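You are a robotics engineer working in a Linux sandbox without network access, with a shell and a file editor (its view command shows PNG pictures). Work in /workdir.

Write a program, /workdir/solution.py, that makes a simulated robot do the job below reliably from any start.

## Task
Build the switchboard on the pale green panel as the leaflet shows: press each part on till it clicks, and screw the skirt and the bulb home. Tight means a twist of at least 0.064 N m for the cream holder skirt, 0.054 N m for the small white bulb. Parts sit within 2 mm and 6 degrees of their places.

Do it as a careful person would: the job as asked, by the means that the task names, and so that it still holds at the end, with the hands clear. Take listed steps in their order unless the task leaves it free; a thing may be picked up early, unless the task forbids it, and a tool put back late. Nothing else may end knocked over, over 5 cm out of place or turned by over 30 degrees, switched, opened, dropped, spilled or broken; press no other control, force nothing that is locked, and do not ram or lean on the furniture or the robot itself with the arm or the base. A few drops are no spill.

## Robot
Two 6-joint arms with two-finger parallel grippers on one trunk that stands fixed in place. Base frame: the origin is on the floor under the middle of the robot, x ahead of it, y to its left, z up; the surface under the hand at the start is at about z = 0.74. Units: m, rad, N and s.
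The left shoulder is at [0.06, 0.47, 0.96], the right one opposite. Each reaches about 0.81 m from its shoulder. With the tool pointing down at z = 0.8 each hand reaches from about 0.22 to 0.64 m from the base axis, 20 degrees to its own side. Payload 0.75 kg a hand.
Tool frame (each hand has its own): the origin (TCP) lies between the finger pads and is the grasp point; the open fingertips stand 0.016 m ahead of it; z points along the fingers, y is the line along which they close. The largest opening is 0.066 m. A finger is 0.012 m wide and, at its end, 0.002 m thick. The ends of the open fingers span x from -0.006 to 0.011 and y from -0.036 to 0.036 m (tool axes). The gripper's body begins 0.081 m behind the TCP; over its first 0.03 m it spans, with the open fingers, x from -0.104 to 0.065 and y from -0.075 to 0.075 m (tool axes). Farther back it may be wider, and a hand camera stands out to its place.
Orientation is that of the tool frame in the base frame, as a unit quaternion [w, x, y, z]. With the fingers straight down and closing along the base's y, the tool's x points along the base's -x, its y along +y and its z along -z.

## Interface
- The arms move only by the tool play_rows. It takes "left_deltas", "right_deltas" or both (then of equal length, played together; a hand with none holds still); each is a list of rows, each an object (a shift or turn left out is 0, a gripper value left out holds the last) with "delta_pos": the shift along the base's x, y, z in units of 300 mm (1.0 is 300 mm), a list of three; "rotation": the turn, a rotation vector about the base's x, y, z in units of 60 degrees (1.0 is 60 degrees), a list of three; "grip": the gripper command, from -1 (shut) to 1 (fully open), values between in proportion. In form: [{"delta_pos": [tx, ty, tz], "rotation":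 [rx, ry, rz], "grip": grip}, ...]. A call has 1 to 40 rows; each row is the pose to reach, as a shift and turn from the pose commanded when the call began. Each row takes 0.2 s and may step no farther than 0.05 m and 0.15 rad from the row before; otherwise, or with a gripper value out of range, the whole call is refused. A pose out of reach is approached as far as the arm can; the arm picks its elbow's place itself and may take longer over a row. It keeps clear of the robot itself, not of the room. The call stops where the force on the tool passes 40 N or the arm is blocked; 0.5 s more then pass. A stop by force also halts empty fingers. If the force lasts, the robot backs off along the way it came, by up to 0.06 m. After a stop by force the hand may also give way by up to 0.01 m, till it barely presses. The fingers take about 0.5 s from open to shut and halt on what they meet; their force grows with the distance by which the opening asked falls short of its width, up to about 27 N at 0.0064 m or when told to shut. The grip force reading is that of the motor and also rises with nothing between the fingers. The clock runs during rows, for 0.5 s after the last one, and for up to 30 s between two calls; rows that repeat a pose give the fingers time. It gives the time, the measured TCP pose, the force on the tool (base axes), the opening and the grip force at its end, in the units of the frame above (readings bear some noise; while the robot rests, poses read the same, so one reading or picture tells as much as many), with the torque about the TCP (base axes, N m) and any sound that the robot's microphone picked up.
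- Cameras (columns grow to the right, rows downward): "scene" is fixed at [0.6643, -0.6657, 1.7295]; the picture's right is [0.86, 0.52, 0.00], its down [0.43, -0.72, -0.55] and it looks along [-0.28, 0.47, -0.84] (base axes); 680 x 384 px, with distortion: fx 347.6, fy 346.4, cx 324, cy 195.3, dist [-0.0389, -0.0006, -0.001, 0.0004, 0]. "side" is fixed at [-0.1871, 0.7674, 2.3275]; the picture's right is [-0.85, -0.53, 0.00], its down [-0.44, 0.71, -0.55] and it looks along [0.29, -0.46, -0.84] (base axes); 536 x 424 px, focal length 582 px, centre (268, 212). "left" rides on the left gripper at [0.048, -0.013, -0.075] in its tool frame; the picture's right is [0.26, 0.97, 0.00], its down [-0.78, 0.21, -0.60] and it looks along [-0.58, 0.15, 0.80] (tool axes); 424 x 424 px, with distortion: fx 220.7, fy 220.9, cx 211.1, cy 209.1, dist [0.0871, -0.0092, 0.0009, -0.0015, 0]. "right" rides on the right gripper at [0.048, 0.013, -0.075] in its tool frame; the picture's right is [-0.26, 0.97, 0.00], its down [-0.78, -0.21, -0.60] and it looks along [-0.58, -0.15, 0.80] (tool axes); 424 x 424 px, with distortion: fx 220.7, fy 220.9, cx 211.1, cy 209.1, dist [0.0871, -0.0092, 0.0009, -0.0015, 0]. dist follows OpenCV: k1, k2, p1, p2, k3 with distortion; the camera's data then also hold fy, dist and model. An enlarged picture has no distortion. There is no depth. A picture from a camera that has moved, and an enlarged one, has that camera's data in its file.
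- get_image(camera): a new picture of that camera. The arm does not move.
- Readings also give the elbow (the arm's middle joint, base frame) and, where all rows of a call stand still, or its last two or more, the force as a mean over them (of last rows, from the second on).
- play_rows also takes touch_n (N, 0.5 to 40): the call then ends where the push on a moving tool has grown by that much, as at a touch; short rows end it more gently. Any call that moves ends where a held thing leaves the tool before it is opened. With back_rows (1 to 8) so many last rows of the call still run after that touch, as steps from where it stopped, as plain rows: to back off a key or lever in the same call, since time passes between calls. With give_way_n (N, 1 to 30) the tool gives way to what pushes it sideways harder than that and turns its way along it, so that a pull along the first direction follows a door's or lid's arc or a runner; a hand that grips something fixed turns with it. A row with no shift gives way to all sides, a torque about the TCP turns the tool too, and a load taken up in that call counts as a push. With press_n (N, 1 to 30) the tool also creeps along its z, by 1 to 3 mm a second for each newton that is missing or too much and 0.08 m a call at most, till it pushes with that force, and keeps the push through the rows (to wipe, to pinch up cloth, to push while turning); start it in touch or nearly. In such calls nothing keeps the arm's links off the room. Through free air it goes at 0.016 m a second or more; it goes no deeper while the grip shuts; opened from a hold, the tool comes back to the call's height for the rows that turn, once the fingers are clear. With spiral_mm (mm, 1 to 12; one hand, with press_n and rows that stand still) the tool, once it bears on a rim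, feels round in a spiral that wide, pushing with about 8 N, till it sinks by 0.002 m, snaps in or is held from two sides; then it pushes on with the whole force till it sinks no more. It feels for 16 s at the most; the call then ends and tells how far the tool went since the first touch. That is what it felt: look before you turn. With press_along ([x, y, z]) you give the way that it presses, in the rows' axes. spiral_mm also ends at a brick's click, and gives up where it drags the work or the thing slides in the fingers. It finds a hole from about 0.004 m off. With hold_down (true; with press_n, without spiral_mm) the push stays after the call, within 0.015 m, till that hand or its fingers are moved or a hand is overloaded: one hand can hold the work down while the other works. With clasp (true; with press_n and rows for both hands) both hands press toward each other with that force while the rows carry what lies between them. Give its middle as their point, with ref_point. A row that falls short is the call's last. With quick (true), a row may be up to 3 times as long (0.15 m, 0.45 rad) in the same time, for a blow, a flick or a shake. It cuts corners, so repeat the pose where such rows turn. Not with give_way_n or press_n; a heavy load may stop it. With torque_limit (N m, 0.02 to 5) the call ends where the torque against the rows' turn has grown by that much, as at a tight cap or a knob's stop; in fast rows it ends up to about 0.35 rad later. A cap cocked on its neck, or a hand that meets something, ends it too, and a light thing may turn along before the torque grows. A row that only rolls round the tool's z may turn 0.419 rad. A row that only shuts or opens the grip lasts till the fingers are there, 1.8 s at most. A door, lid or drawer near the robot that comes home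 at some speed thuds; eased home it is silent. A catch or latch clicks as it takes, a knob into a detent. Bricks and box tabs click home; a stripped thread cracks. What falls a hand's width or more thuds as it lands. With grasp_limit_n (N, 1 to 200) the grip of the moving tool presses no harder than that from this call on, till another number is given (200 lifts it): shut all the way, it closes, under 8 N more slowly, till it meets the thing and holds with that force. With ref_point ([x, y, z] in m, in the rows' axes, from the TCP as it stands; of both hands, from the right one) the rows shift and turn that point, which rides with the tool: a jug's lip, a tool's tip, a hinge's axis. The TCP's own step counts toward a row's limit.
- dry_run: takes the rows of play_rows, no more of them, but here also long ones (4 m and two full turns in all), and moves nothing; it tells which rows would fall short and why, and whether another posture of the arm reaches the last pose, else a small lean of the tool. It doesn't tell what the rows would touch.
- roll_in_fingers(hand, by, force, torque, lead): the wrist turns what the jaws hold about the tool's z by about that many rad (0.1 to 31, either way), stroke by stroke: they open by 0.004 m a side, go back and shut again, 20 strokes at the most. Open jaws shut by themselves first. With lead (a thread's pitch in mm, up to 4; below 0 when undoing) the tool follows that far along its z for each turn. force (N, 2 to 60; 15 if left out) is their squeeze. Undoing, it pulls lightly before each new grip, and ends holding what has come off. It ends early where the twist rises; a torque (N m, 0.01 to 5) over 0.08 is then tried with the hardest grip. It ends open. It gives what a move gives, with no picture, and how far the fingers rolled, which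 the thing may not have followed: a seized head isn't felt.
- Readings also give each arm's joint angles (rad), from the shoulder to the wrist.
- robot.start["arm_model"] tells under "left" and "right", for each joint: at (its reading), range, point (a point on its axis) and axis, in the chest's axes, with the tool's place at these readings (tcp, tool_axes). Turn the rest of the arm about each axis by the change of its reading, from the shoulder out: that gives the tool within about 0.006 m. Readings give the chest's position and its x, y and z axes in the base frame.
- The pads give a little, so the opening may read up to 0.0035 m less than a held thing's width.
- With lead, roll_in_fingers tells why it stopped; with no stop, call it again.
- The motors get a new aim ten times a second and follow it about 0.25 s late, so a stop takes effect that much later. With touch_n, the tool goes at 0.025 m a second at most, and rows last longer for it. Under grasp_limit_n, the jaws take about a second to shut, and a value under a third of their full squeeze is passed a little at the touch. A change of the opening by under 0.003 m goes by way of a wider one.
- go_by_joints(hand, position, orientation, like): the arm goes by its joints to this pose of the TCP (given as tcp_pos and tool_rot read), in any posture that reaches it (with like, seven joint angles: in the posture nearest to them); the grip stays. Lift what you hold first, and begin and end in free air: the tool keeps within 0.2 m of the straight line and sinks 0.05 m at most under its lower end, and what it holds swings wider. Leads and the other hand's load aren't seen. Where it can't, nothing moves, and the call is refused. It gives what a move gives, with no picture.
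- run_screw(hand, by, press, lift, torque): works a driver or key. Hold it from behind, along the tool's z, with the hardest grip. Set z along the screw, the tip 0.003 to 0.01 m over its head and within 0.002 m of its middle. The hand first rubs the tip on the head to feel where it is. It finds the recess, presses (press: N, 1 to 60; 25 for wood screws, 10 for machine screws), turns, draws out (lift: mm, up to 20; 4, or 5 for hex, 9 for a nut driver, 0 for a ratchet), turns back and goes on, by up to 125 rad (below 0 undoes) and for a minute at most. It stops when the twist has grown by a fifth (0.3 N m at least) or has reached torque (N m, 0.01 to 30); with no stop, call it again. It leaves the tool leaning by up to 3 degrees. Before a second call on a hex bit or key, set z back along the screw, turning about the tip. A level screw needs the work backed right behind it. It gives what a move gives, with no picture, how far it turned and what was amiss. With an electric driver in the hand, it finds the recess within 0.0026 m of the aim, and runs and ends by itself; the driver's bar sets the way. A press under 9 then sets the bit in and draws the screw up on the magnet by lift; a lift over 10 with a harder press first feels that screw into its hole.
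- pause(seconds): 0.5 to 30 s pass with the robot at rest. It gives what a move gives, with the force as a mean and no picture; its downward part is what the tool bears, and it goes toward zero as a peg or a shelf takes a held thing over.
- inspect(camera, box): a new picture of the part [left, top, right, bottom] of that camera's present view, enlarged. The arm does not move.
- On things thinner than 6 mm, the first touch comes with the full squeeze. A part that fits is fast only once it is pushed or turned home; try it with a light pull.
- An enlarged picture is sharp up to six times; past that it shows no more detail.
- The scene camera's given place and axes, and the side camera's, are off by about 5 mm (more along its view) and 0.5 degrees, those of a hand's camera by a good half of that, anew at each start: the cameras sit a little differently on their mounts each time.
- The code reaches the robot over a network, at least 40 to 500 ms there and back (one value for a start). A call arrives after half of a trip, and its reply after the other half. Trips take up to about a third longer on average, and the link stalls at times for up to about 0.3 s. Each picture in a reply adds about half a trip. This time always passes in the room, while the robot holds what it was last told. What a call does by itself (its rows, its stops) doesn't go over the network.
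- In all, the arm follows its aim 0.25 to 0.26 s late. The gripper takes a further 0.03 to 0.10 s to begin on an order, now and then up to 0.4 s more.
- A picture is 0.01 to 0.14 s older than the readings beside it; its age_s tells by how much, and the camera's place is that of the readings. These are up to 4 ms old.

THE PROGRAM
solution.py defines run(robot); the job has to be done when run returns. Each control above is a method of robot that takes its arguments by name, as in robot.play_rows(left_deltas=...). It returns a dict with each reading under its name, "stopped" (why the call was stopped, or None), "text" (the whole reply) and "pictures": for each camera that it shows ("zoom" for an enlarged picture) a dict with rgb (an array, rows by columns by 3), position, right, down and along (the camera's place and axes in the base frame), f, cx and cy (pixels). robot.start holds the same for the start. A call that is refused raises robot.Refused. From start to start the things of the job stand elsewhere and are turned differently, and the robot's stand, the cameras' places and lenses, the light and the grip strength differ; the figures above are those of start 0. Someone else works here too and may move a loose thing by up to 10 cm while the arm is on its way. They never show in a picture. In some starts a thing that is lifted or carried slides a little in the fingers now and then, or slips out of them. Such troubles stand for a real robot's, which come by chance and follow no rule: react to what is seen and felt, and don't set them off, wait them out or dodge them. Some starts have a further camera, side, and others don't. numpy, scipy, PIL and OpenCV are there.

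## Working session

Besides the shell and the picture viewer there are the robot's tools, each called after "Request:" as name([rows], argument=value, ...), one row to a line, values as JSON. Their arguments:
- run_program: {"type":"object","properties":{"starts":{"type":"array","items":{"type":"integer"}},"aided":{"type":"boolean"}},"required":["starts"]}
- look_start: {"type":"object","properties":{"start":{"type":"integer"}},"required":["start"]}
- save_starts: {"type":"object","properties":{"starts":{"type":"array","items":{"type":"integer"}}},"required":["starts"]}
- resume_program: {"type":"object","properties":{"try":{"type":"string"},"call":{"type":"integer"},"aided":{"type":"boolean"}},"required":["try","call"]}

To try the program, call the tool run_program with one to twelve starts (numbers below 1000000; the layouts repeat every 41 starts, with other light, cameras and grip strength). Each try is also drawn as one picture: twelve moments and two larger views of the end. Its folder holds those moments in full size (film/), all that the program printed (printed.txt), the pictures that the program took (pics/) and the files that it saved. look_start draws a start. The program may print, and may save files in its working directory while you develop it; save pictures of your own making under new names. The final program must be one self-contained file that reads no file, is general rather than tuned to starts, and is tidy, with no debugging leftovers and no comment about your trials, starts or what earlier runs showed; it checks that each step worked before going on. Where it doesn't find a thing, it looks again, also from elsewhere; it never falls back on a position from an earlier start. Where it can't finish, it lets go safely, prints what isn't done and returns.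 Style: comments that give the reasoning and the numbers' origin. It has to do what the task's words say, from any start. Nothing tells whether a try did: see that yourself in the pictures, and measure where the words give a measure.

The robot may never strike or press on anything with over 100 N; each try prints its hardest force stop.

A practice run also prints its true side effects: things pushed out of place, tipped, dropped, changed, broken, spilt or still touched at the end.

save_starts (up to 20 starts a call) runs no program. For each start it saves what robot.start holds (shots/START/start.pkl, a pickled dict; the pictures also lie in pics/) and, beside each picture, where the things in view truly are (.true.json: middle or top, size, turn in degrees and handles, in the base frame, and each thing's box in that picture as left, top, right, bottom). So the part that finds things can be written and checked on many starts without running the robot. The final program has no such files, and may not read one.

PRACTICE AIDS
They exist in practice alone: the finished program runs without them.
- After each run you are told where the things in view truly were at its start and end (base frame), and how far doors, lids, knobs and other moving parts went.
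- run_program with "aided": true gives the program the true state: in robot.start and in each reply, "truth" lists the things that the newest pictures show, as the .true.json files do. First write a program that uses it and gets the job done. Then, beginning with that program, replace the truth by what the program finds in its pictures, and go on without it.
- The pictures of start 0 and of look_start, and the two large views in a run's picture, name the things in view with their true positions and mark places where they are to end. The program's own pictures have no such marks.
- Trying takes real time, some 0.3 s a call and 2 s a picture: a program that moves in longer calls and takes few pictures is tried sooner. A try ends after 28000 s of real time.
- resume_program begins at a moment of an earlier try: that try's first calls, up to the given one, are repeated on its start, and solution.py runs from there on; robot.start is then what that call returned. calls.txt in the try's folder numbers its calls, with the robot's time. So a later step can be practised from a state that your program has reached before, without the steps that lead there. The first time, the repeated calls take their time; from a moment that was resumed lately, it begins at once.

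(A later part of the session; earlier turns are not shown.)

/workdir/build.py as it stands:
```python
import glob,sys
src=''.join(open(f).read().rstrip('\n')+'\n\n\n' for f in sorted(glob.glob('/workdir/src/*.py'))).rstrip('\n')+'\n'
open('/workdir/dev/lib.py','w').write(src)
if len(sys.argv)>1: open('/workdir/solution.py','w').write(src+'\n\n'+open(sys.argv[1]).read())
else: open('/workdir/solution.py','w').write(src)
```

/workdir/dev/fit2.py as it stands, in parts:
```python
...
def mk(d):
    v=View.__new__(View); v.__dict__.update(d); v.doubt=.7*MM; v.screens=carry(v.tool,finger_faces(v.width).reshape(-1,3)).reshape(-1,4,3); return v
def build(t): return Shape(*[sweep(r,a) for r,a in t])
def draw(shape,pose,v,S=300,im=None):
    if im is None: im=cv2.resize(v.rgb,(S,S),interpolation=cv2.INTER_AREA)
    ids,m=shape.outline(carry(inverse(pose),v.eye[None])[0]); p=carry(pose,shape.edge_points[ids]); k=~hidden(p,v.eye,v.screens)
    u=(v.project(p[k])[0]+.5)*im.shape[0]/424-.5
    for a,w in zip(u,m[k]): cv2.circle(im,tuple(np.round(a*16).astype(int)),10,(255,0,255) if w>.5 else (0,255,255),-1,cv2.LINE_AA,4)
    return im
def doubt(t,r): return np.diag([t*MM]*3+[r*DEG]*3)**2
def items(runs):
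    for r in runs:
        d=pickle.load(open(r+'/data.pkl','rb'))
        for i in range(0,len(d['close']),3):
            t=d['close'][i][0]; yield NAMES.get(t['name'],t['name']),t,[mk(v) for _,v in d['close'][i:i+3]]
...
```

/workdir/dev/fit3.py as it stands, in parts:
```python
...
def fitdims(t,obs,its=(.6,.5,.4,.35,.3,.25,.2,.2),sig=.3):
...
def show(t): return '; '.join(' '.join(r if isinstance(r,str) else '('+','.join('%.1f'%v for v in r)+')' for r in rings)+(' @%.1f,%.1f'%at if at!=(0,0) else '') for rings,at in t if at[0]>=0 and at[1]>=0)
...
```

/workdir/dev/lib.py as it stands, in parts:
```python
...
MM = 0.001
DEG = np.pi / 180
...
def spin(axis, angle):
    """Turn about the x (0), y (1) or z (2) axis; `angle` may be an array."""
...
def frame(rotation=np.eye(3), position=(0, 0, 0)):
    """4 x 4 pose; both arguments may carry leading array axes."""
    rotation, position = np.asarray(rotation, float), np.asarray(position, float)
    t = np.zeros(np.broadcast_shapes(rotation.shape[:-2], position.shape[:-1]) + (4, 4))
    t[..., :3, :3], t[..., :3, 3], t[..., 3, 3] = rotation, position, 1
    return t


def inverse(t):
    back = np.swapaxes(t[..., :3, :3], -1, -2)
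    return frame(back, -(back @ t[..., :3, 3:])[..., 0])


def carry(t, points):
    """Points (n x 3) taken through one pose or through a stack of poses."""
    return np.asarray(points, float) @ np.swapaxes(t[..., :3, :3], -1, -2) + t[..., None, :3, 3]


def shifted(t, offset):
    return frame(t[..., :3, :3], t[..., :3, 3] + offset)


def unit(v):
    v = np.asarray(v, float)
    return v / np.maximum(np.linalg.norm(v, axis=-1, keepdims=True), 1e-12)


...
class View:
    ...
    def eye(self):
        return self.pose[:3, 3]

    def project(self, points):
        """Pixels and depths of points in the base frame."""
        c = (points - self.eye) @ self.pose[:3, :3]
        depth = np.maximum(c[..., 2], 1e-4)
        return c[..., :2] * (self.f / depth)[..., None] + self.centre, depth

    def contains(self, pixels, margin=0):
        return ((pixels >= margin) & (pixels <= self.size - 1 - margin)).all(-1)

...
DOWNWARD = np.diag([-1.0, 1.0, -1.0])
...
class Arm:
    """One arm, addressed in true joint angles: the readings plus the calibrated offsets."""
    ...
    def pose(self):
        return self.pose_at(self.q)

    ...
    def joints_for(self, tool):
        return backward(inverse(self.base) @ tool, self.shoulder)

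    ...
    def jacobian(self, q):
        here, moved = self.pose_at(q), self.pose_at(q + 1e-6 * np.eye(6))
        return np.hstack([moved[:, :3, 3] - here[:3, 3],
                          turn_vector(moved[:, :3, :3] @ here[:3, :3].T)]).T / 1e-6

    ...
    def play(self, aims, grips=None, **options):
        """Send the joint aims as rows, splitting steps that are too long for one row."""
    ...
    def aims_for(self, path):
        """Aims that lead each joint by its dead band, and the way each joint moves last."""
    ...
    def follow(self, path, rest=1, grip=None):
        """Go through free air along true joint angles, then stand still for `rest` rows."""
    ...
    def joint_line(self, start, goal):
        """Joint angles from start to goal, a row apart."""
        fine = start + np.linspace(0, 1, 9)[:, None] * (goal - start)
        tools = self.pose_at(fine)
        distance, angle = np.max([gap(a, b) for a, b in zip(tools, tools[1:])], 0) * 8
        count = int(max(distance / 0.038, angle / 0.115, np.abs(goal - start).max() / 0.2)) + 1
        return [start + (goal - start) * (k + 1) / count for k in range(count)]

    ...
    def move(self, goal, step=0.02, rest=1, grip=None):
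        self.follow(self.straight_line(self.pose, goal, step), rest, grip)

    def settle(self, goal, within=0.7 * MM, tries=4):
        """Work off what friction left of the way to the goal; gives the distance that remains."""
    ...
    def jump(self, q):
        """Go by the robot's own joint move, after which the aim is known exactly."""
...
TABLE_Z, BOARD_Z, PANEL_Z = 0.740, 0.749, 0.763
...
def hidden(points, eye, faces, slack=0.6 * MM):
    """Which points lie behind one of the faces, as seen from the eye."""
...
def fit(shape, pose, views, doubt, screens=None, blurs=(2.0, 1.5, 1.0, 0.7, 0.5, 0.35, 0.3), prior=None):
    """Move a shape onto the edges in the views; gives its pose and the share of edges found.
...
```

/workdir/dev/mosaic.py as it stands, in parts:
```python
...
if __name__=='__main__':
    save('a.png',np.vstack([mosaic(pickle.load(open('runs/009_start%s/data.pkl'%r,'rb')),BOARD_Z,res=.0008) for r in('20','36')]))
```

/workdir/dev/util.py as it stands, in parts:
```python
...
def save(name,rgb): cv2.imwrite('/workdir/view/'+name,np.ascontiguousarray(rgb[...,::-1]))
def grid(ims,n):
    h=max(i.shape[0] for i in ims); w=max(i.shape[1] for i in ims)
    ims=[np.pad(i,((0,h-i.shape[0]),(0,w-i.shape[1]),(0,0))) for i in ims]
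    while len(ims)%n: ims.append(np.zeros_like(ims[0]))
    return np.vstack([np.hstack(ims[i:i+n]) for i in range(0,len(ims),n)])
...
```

View /workdir/view/a.png

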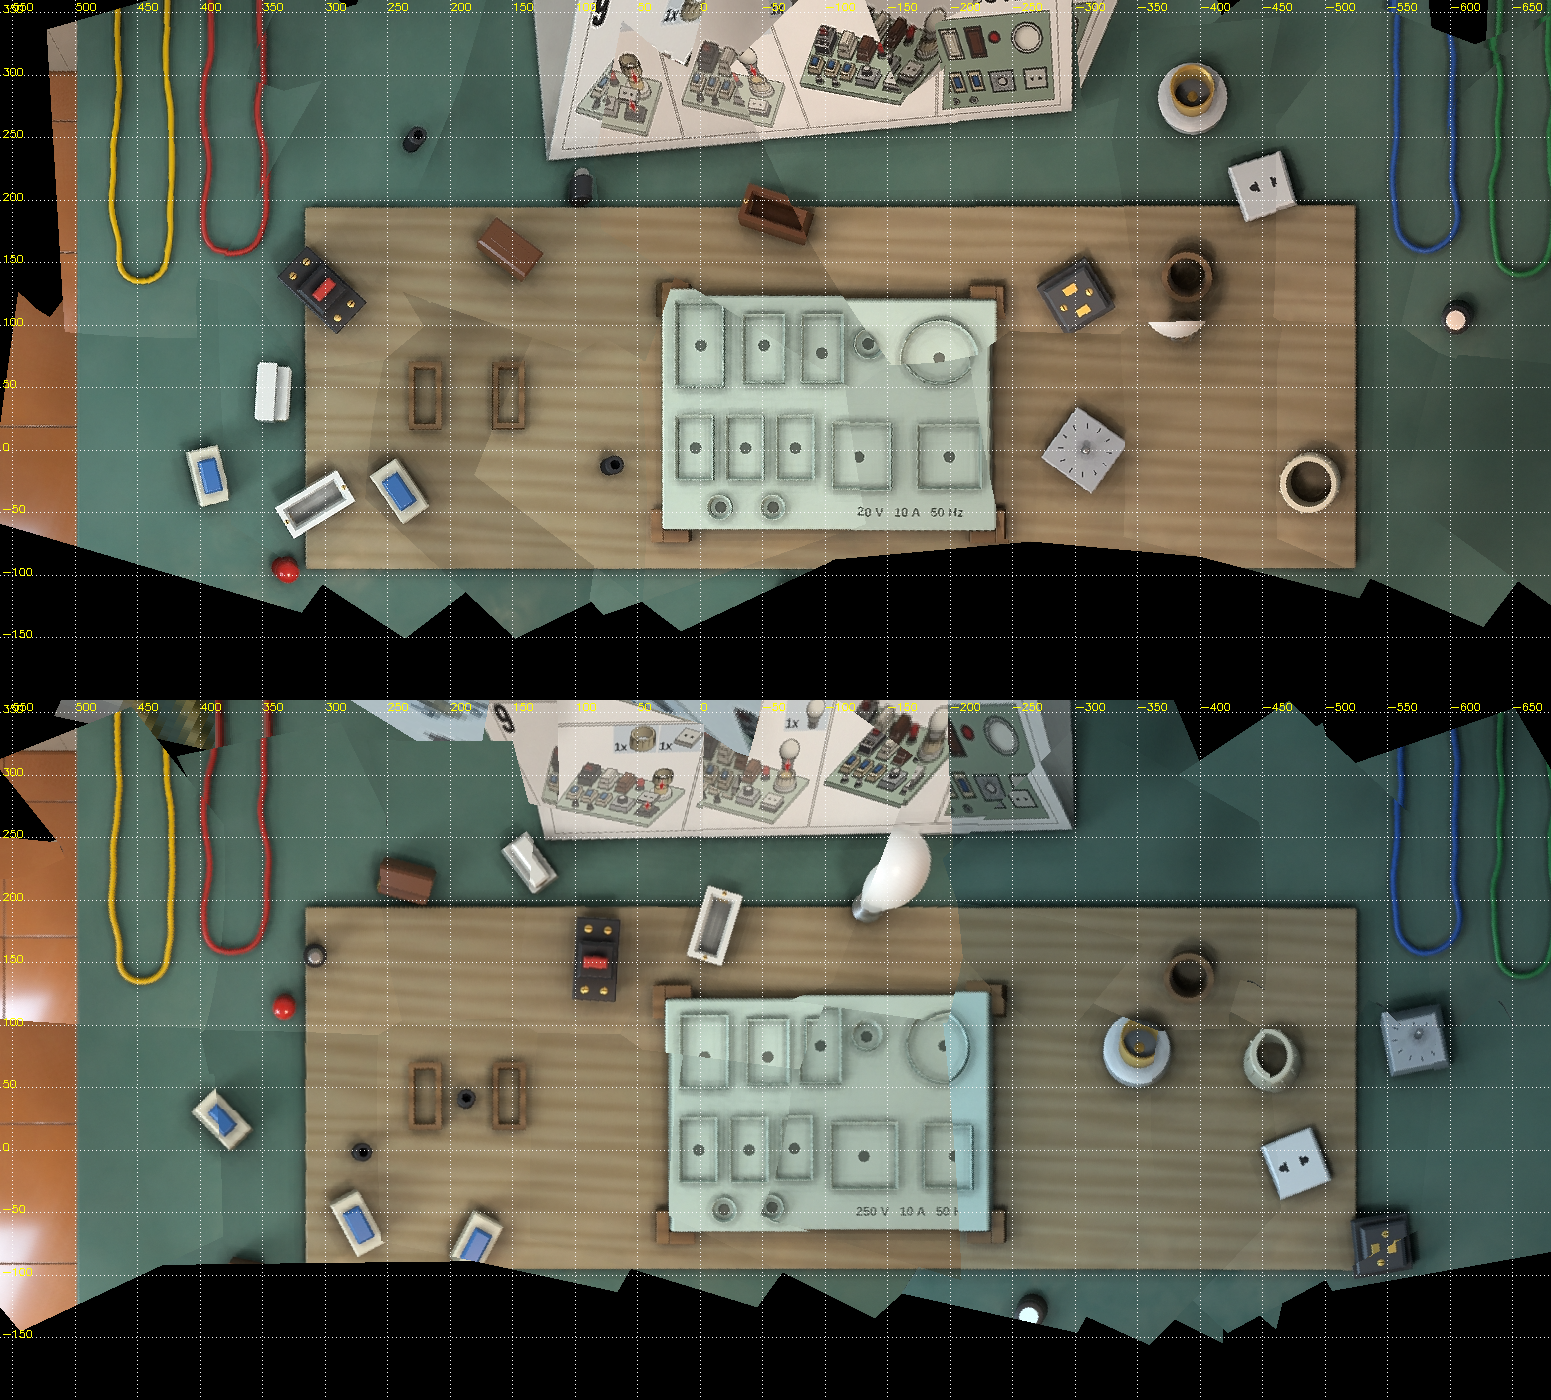

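```bash
cd /workdir
cat > dev/fit4.py <<'E'
from fit3 import *
D=[pickle.load(open('runs/009_start%s/data.pkl'%r,'rb')) for r in('20','36')]
def obs_at(xy,z,rad,close=False):
    out=[]
    for d in D:
        p=d['P']@frame(position=[xy[0]*MM,xy[1]*MM,z-PANEL_Z]); vs=[mk(v) for v in d['survey']+[c[1] for c in d['close']]]
        vs=[v for v in vs if v.contains(v.project(p[:3,3])[0],20) and v.project(p[:3,3])[1]>.1 and not hidden(p[None,:3,3],v.eye,v.screens)[0]]
        for v in vs: v.doubt=1*MM
        out.append([vs,p])
    return out
ims=[]
def go(name,t,obs):
    t,sh=fitdims(t,obs,its=(1.5,1.2,1,.8,.6,.5,.4,.4),sig=1.5); print(name,sh,show(t),[len(o[0]) for o in obs],[carry(inverse(d['P']),o[1][None,:3,3])[0]*1e3 for d,o in zip(D*2,obs)])
    s=build(t); o=obs[0]; p=fit(s,o[1],o[0],doubt(1,1))[0]
    for v in sorted(o[0],key=lambda v:unit(v.eye-p[:3,3])[2])[:1]:
        im=draw(s,shifted(p,v.shift),v,424*3); u=(v.project(carry(p,s.middle[None]))[0][0]*3).astype(int); ims.append(cv2.getRectSubPix(im,(400,400),tuple(map(float,u))))
go('nest',[(['brown',(27,13.5,0),(27,13.5,8),(22,8,8),(22,8,0)],(0,0))],obs_at((44,153),BOARD_Z,30)+obs_at((44,221),BOARD_Z,30))
go('cup',[(['brown',(18,0),(18,18),(14,18),(14,0)],(0,0))],obs_at((140,-390),BOARD_Z,30))
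go('rim',[(['green',(25,25,0),(25,25,4),(24,24,4),(22.2,22.2,2.2),(22.2,22.2,0)],(0,0)),(['black',(4,0.01),(0,0.02)],(0,0))],obs_at((-6,-198),PANEL_Z,30))
go('panel',[(['green',(92,130,0),(92,130,14),(0,0,14)],(0,0))],obs_at((30,-102),BOARD_Z,30))
d=D[0]; v=mk(d['close'][15][1]); ims.append(v.rgb[:400,:400])
# leaflet
s=build([(['white',(0,0,0),(.6,210,0),(.6,210,297),(0,0,297)],(0,0))])
for d,(x,y,yaw) in zip(D,((252,-86,5.3),(253,-86,1.2))):
    vs=[mk(v) for v in d['survey']]
    for lean in (15,25,35):
        p=d['P']@frame(spin(2,yaw*DEG)@spin(1,lean*DEG),[x*MM,y*MM,-.023]); p,sh=fit(s,p,vs,doubt(10,5),blurs=(8,8,6,6,4,4,3,2,2,1,1,.7,.5)); l=inverse(d['P'])@p
        print('leaf',sh,l[:3,3]*1e3,Rotation.from_matrix(l[:3,:3]).as_euler('ZYX',degrees=True))
save('a.png',grid(ims,5))
E
cd dev && sed -i "s#runs/009#/workdir/runs/009#" fit4.py && python3 fit4.py
```

```text
nest [0.57 0.51 0.61 0.53] brown (26.4,13.0,0.0) (26.4,13.0,5.9) (22.1,8.8,5.9) (22.1,8.8,0.0) [2, 4, 3, 4] [array([ 42.58, 154.23, -13.69]), array([ 42.67, 153.76, -13.49]), array([ 42.49, 220.51, -15.66]), array([ 42.03, 220.73, -17.65])]
cup [0.54 0.59] brown (18.7,0.0) (18.7,18.3) (13.9,18.3) (13.9,0.0) [4, 5] [array([ 142.97, -390.08,  -14.27]), array([ 141.29, -390.44,  -15.86])]
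rim [0.73 0.63] green (25.0,25.1,0.0) (25.0,25.1,0.2) (24.1,25.1,0.2) (22.7,25.0,0.1) (22.7,25.0,0.0); black (4.4,-1.3) (0.0,-1.3) [2, 2] [array([  -5.42, -197.82,   -3.75]), array([  -4.58, -197.98,    2.96])]
panel [0.97 0.93] green (91.3,129.1,0.0) (91.3,129.1,8.5) (0.0,0.0,8.5) [2, 3] [array([  29.73, -103.98,   -8.73]), array([  29.48, -103.48,   -9.15])]
leaf 0.7781042579413905 [254.38 -87.91 -19.02] [ 4.99 25.2  -0.22]
leaf 0.9292154959027185 [253.88 -88.55 -18.25] [ 4.98 29.84 -0.22]
leaf 0.9291251664378857 [253.92 -88.58 -18.3 ] [ 4.99 29.89 -0.21]
leaf 0.8802365900154354 [254.16 -85.3  -18.87] [ 1.2  29.58 -0.06]
leaf 0.8804944361772179 [254.16 -85.3  -18.86] [ 1.21 29.62 -0.06]
leaf 0.8807116149127805 [254.17 -85.31 -18.86] [ 1.21 29.67 -0.06]
```

```bash
cd /workdir
cat > dev/m_stiff.py <<'E'
import pickle
def run(robot):
    np.set_printoptions(precision=2,suppress=True,linewidth=200)
    A={h:Arm(robot,h) for h in('left','right')}
    for h,a in A.items(): a.jump(a.joints_for(frame(spin(2,a.side*.3)@DOWNWARD,[.30,a.side*.55,1.0])))
    a=A['left']; L=[]
    for xy,R in (([.35,.16],DOWNWARD),([.37,.0],spin(2,-1)@spin(1,-.6)@DOWNWARD),([.35,.16],spin(0,.5)@DOWNWARD)):
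        T=frame(R,np.r_[xy,.80]-R[:,2]*.016); a.follow(a.joint_line(a.q,a.joints_for(shifted(T,[0,0,.04]))),grip=-.9); a.move(T)
        for i in range(3): e=a.settle(T,0,1); print('settle',(a.pose[:3,3]-T[:3,3])*1e3,(a.q-a.joints_for(T))/DEG)
        z=-.02; a.move(shifted(T,[0,0,z]),step=.005); f0=a.force[2]; zs=[]
        while z>-.10:
            z-=.003; q=a.joints_for(shifted(T,[0,0,z])); aim=a.aims_for([q])[0][0]; st=a.play([aim,aim,aim])
            L.append((a.aim.copy(),a.read.copy(),a.force,a.torque,a.lag.copy()))
            print('%.0f'%(z*1e3),(a.pose[:3,3]-T[:3,3])*1e3,(a.aim-a.read)/DEG,a.force,a.torque,st or '')
            if st or np.linalg.norm(a.force)>33: break
        a.move(shifted(T,[0,0,.04]))
    pickle.dump(L,open('log.pkl','wb'))
E
python3 build.py dev/m_stiff.py
```

```text
(no output)
```

Request:
run_program(starts=[0])

```text
start 0: the program ran to its end; ended at 110 s after 74 calls; force stops 0; side effects: none; picture: runs/011_start0/film.png
truly, at the start (base frame, m): black circuit breaker middle [0.453, 0.325, 0.761], turned 171.0 degrees; white fuse base middle [0.517, 0.093, 0.758], turned 111.0 degrees; white fuse carrier middle [0.558, 0.234, 0.762], turned 137.0 degrees; brown fuse base middle [0.626, 0.149, 0.755], turned 118.0 degrees; brown fuse carrier middle [0.521, 0.173, 0.762], turned 170.0 degrees; cream light switch middle [0.618, -0.129, 0.758], turned 110.0 degrees; cream light switch middle [0.323, 0.069, 0.761], turned -112.0 degrees; cream light switch middle [0.43, 0.037, 0.761], turned 161.0 degrees; rubber cable bush middle [0.292, 0.309, 0.748], turned 177.0 degrees; rubber cable bush middle [0.385, 0.263, 0.748], turned 73.0 degrees; pilot lamp body middle [0.637, 0.074, 0.752], turned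 -161.0 degrees; red lamp lens middle [0.42, 0.266, 0.748], turned -18.0 degrees; grey fan regulator middle [0.301, -0.304, 0.763], turned -82.0 degrees; black regulator knob middle [0.497, -0.379, 0.757], turned -52.0 degrees; outlet contact base middle [0.369, -0.514, 0.759], turned -109.0 degrees; white outlet cover middle [0.498, -0.55, 0.755], turned -111.0 degrees
truly, at the end (base frame, m): black circuit breaker middle [0.453, 0.325, 0.761], turned 171.0 degrees; white fuse base middle [0.517, 0.093, 0.758], turned 111.0 degrees; white fuse carrier middle [0.558, 0.234, 0.762], turned 137.0 degrees; brown fuse base middle [0.627, 0.149, 0.755], turned 118.0 degrees; brown fuse carrier middle [0.521, 0.173, 0.762], turned 169.0 degrees; cream light switch middle [0.618, -0.129, 0.758], turned 111.0 degrees; cream light switch middle [0.323, 0.069, 0.761], turned -112.0 degrees; cream light switch middle [0.43, 0.037, 0.761], turned 161.0 degrees; rubber cable bush middle [0.292, 0.309, 0.748], turned 177.0 degrees; rubber cable bush middle [0.385, 0.263, 0.748], turned 73.0 degrees; pilot lamp body middle [0.637, 0.074, 0.752], turned -161.0 degrees; red lamp lens middle [0.42, 0.266, 0.748], turned -18.0 degrees; grey fan regulator middle [0.301, -0.304, 0.763], turned -83.0 degrees; black regulator knob middle [0.497, -0.379, 0.757], turned -51.0 degrees; outlet contact base middle [0.369, -0.514, 0.759], turned -109.0 degrees; white outlet cover middle [0.498, -0.55, 0.755], turned -111.0 degrees
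82 -0.39 -0.9 ] [-5.9  9.5 19.2] [0.39 0.42 0.05] 
-62 [  5.28  -6.5  -41.71] [-0.26  1.66 -0.24  0.7  -0.03 -0.71] [-5.   9.9 20.8] [ 0.36  0.41 -0.02] 
-65 [  6.28  -7.8  -41.61] [-0.32  1.93  0.15  1.52  0.24 -1.7 ] [-7.4 10.1 23.3] [ 0.17  0.11 -0.11] 
-68 [  5.28  -8.6  -41.61] [-0.01  2.34  0.19 -3.32  0.16  3.52] [-9.9 16.4 24.6] [-0.19  0.04  0.08] 
-71 [  6.48  -8.4  -41.91] [ 0.13  2.68  0.1  -1.47 -0.36  1.3 ] [-12.9  18.9  30.6] [ 0.47  0.44 -0.05] 
settle [-0.4   0.57 -0.44] [-0.05  0.01  0.14  0.12 -0.01 -0.35]
settle [ 0.2  -1.43  0.16] [-0.02  0.04 -0.22 -0.15 -0.06 -0.43]
settle [ 0.1  -0.53  0.26] [-0.02  0.03 -0.14 -0.03  0.06 -0.45]
-23 [ -0.3    0.27 -23.04] [-0.06 -0.32 -0.72 -0.29  0.17 -0.17] [-9.9 15.3  3.4] [-0.11 -0.17 -0.12] 
-26 [  0.3   -0.43 -25.64] [-0.1  -0.47 -0.33  0.07 -0.32 -0.26] [-10.2  12.9   4.9] [0.32 0.06 0.05] 
-29 [  0.3    0.07 -29.04] [-0.07 -0.37  0.17  0.16 -0.04 -0.09] [ 2.2 -2.   4.6] [0.1  0.19 0.08] 
-32 [ -1.     1.27 -33.44] [-0.05 -0.56 -0.29 -0.3  -0.25 -0.21] [-8.8 14.4  3.9] [ 0.13 -0.04 -0.04] 
-35 [  0.3   -0.53 -34.64] [ 0.09 -0.37 -0.49  0.02 -0.1  -0.29] [-6.5  8.8  4.1] [ 0.33  0.04 -0.02] 
-38 [ -0.6    0.17 -38.94] [-0.03 -0.33 -0.09 -0.01  0.23 -0.26] [ 1.9 -0.7  4.3] [ 0.09 -0.02 -0.1 ] 
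-41 [ -0.6   -0.23 -40.74] [ 0.05 -0.26 -0.68  0.27 -0.03 -0.3 ] [-9.8 13.9  4.7] [0.24 0.02 0.02] 
-44 [  0.    -1.03 -43.34] [-0.12 -0.3  -0.55  0.17 -0.05  0.01] [-7.8 10.7  5.5] [0.22 0.2  0.14] 
-47 [ -0.5   -0.53 -47.34] [ 0.16 -0.38  0.16 -0.21  0.01 -0.21] [0.1 0.  4.6] [ 0.1  -0.03 -0.07] 
-50 [ -0.3    0.47 -50.64] [ 0.18 -0.49 -0.22  0.06 -0.17  0.04] [-6.5  9.1  6.4] [0.18 0.18 0.11] 
-53 [ -0.2   -0.93 -52.64] [ 0.17 -0.19 -0.38 -0.25  0.24  0.07] [-1.5  0.7  5.8] [ 0.31  0.1  -0.01] 
-56 [  0.1   -0.73 -53.84] [ 0.18 -0.1  -0.63  0.18  0.03 -0.07] [-10.6  15.5   8.1] [-0.3   0.01  0.  ] 
-59 [  0.3   -1.13 -54.04] [ 0.14  0.22 -0.57 -0.22 -0.46  0.09] [-8.1  9.8 10.7] [ 0.34  0.03 -0.02] 
-62 [  0.5   -1.43 -54.44] [ 0.14  0.57 -0.26  0.31 -0.58  0.16] [-1.7 -0.6 15.7] [0.47 0.28 0.16] 
-65 [  0.7   -1.83 -54.64] [ 0.2   0.72 -0.39  0.24 -1.18  0.01] [-14.9  17.2  19.6] [-0.16 -0.06 -0.05] 
-68 [  0.7   -2.43 -54.94] [ 0.36  1.01  0.39 -0.28 -1.44  0.32] [ 1.8 -6.5 22.6] [0.49 0.27 0.14] 
-71 [  0.8   -2.53 -55.14] [ 0.35  1.42  0.24 -0.51 -1.57  0.11] [-1.3 -3.8 27.9] [0.72 0.37 0.22] 
-74 [  0.8   -2.73 -55.24] [ 0.36  1.76 -0.19 -0.48 -1.88  0.03] [-15.8  18.5  30.4] [ 0.14 -0.09 -0.09]
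```

```bash
cd /workdir && head -42 runs/011_start0/printed.txt | cut -c1-130 | awk 'NR<5 || NR%1==0' | tail -n +1 | sed -n '1,3p;8,24p;30,42p'; python3 - <<'E'
import sys; sys.path.insert(0,'/workdir/dev')
from fit2 import *
L=pickle.load(open('/workdir/runs/011_start0/log.pkl','rb'))
a=Arm.__new__(Arm); a.base=np.eye(4); a.shoulder=np.array([.06,.47,.96])
E=np.array([l[0]-l[1] for l in L]); tau=np.array([a.jacobian(l[1]).T@np.r_[l[2],l[3]] for l in L])
for j in range(6):
    A=np.c_[E[:,j],np.ones(len(E))]; c=np.linalg.lstsq(A,-tau[:,j],rcond=None)[0]; print(j+1,c,np.std(A@c+tau[:,j]),np.std(tau[:,j]),np.corrcoef(E[:,j],tau[:,j])[0,1])
for e,t in list(zip(E,tau))[-18:]: print(e/DEG,t)
E
```

```text
settle [-2.   1.8 -4.2] [-0.07  0.22  0.62  0.09 -0.6  -0.12]
settle [-2.4  1.  -1.7] [-0.02  0.14  0.17 -0.33  0.25  0.18]
settle [-0.3 -0.5 -0.5] [ 0.    0.08 -0.02 -0.21 -0.06  0.13]
-35 [  1.   -0.9 -34.2] [-0.1  -0.07 -0.77  0.15  0.05 -0.23] [-7.3  8.1  5. ] [ 0.3   0.21 -0.05] 
-38 [  1.1  -1.2 -36.9] [-0.26 -0.07 -0.21  0.32 -0.03 -0.21] [ 0.5 -0.9  4.8] [ 0.27  0.17 -0.07] 
-41 [ -0.4   0.6 -41.4] [-0.11 -0.1  -0.07  0.33  0.01 -0.25] [ 2.  -2.8  5.5] [0.26 0.21 0.  ] 
-44 [  0.3  -0.7 -43.8] [-0.11 -0.18 -0.71 -0.01 -0.15  0.27] [-8.9 10.9  5. ] [0.13 0.2  0.02] 
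-47 [ -0.2  -0.3 -47. ] [ 0.24 -0.12  0.08 -0.35 -0.04  0.62] [ 2.1 -3.4  5.2] [0.08 0.06 0.02] 
-50 [  0.7  -1.9 -50.1] [ 0.22 -0.37 -0.41 -0.12 -0.26  0.44] [-9.1  9.4  4.3] [ 0.07 -0.07 -0.05] 
-53 [  0.9  -1.9 -51.4] [ 0.17 -0.05  0.36  0.15 -0.15  0.31] [ 2.  -4.6  9.4] [ 0.11  0.16 -0.01] 
-56 [  0.9  -2.  -51.5] [ 0.18  0.33  0.38  0.32 -0.55  0.32] [ 1.1 -3.9 15.8] [ 0.3   0.27 -0.03] 
-59 [  1.   -2.1 -51.6] [ 0.14  0.75  0.34  0.43 -0.84  0.2 ] [-2.4 -0.6 20.6] [ 0.41  0.34 -0.05] 
-62 [  1.1  -2.4 -51.7] [ 0.03  1.14  0.33  0.31 -1.15  0.18] [-3.4  1.7 25.9] [ 0.47  0.43 -0.02] 
-65 [  1.1  -2.2 -51.6] [ 0.14  1.62  0.2   0.42 -1.41  0.21] [-4.3  1.7 32.2] [ 0.56  0.54 -0.05] 
-68 [  1.1  -2.7 -51.7] [ 0.13  2.01 -0.27  0.07 -1.74  0.23] [-7.4  6.8 36.5] [0.64 0.71 0.09] 
settle [-0.02  0.6  -1.61] [ 0.    0.12  0.22  0.31 -0.42  0.28]
settle [ 0.78  0.1  -0.01] [-0.1   0.07 -0.2   1.99  0.25 -2.02]
settle [-1.32 -0.4  -1.01] [-0.04  0.05  0.23 -1.22 -0.4   0.92]
-23 [ -0.52  -0.3  -21.81] [-0.1  -0.12 -0.1   0.41 -0.13 -0.31] [-0.3  2.2  4.4] [-0.24 -0.23 -0.07] 
-26 [ -0.02  -0.4  -25.31] [ 0.17 -0.23 -0.83  0.2  -0.12 -0.19] [-7.4 10.   6. ] [ 0.32  0.2  -0.05] 
-44 [  0.78  -1.   -41.41] [-0.14 -0.07  0.08 -0.22 -0.16  0.25] [ 2.4 -0.4  7.9] [0.31 0.23 0.06] 
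-47 [  1.18  -1.   -41.41] [ 0.07  0.32 -0.37  0.78 -0.46 -1.  ] [-8.8  8.6 10.9] [ 0.14  0.04 -0.09] 
-50 [  2.48  -3.4  -41.51] [-0.14  0.44 -0.67 -0.57  0.08  0.68] [-7.4 13.8 11.8] [0.32 0.29 0.08] 
-53 [  3.28  -4.2  -41.71] [ 0.08  0.71  0.24  0.78 -0.05 -0.79] [-0.7  0.7 14.3] [ 0.4   0.24 -0.09] 
-56 [  2.98  -4.5  -41.71] [-0.1   1.12  0.17 -1.31 -0.35  1.55] [-5.  11.2 18.5] [0.33 0.34 0.04] 
-59 [  3.78  -4.7  -41.81] [ 0.06  1.47  0.08  0.82 -0.39 -0.9 ] [-5.9  9.5 19.2] [0.39 0.42 0.05] 
-62 [  5.28  -6.5  -41.71] [-0.26  1.66 -0.24  0.7  -0.03 -0.71] [-5.   9.9 20.8] [ 0.36  0.41 -0.02] 
-65 [  6.28  -7.8  -41.61] [-0.32  1.93  0.15  1.52  0.24 -1.7 ] [-7.4 10.1 23.3] [ 0.17  0.11 -0.11] 
-68 [  5.28  -8.6  -41.61] [-0.01  2.34  0.19 -3.32  0.16  3.52] [-9.9 16.4 24.6] [-0.19  0.04  0.08] 
-71 [  6.48  -8.4  -41.91] [ 0.13  2.68  0.1  -1.47 -0.36  1.3 ] [-12.9  18.9  30.6] [ 0.47  0.44 -0.05] 
settle [-0.4   0.57 -0.44] [-0.05  0.01  0.14  0.12 -0.01 -0.35]
settle [ 0.2  -1.43  0.16] [-0.02  0.04 -0.22 -0.15 -0.06 -0.43]
settle [ 0.1  -0.53  0.26] [-0.02  0.03 -0.14 -0.03  0.06 -0.45]
1 [93.64 -0.07] 0.6367977092582416 0.69421655946262 -0.3982205176238772
2 [265.47   2.25] 1.7397786121520165 4.2455381965259305 -0.9121799436539321
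3 [410.87   1.06] 1.7076665730994944 3.289127994796134 -0.8546617628949551
4 [ 0.77 -0.  ] 0.2399297730469828 0.24013109768213958 -0.04094003489661141
5 [75.38 -1.02] 1.6124015502441253 1.749678930230319 -0.38828014353085966
6 [ 2.46 -0.01] 0.05086597695886387 0.06076772947195293 -0.5471176132143272
[-0.06 -0.32 -0.72 -0.29  0.17 -0.17] [ 1.17  1.44  5.41 -0.14  3.39  0.02]
[-0.1  -0.47 -0.33  0.07 -0.32 -0.26] [ 0.55  1.02  5.04 -0.36  3.69 -0.02]
[-0.07 -0.37  0.17  0.16 -0.04 -0.09] [ 0.2  -2.28 -1.59  0.3   0.05  0.02]
[-0.05 -0.56 -0.29 -0.3  -0.25 -0.21] [ 1.34  1.45  5.23 -0.04  3.47  0.02]
[ 0.09 -0.37 -0.49  0.02 -0.1  -0.29] [ 0.47  0.52  3.37 -0.06  2.62  0.04]
[-0.03 -0.33 -0.09 -0.01  0.23 -0.26] [ 0.3  -2.08 -1.24  0.58  0.12  0.08]
[ 0.05 -0.26 -0.68  0.27 -0.03 -0.3 ] [ 0.93  1.38  5.35 -0.24  3.7  -0.01]
[-0.12 -0.3  -0.55  0.17 -0.05  0.01] [ 0.76  0.45  4.   -0.34  3.16 -0.03]
[ 0.16 -0.38  0.16 -0.21  0.01 -0.21] [-0.04 -1.91 -0.71  0.33  0.44  0.05]
[ 0.18 -0.49 -0.22  0.06 -0.17  0.04] [ 0.68 -0.28  3.15 -0.2   2.82 -0.01]
[ 0.17 -0.19 -0.38 -0.25  0.24  0.07] [-0.29 -1.88 -0.13  0.14  1.05  0.06]
[ 0.18 -0.1  -0.63  0.18  0.03 -0.07] [ 1.12  0.05  5.09 -0.37  3.82  0.  ]
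[ 0.14  0.22 -0.57 -0.22 -0.46  0.09] [ 0.24 -1.74  3.04  0.02  3.49  0.03]
[ 0.14  0.57 -0.26  0.31 -0.58  0.16] [-0.56 -6.08 -1.85  0.29  1.94 -0.01]
[ 0.2   0.72 -0.39  0.24 -1.18  0.01] [ 0.19 -4.02  4.63 -0.32  5.54  0.01]
[ 0.36  1.01  0.39 -0.28 -1.44  0.32] [ -1.17 -10.41  -5.39   0.78   1.3    0.01]
[ 0.35  1.42  0.24 -0.51 -1.57  0.11] [ -1.3  -11.64  -4.61   0.69   2.71  -0.01]
[ 0.36  1.76 -0.19 -0.48 -1.88  0.03] [ 0.23 -8.11  3.65  0.29  6.97  0.04]
```

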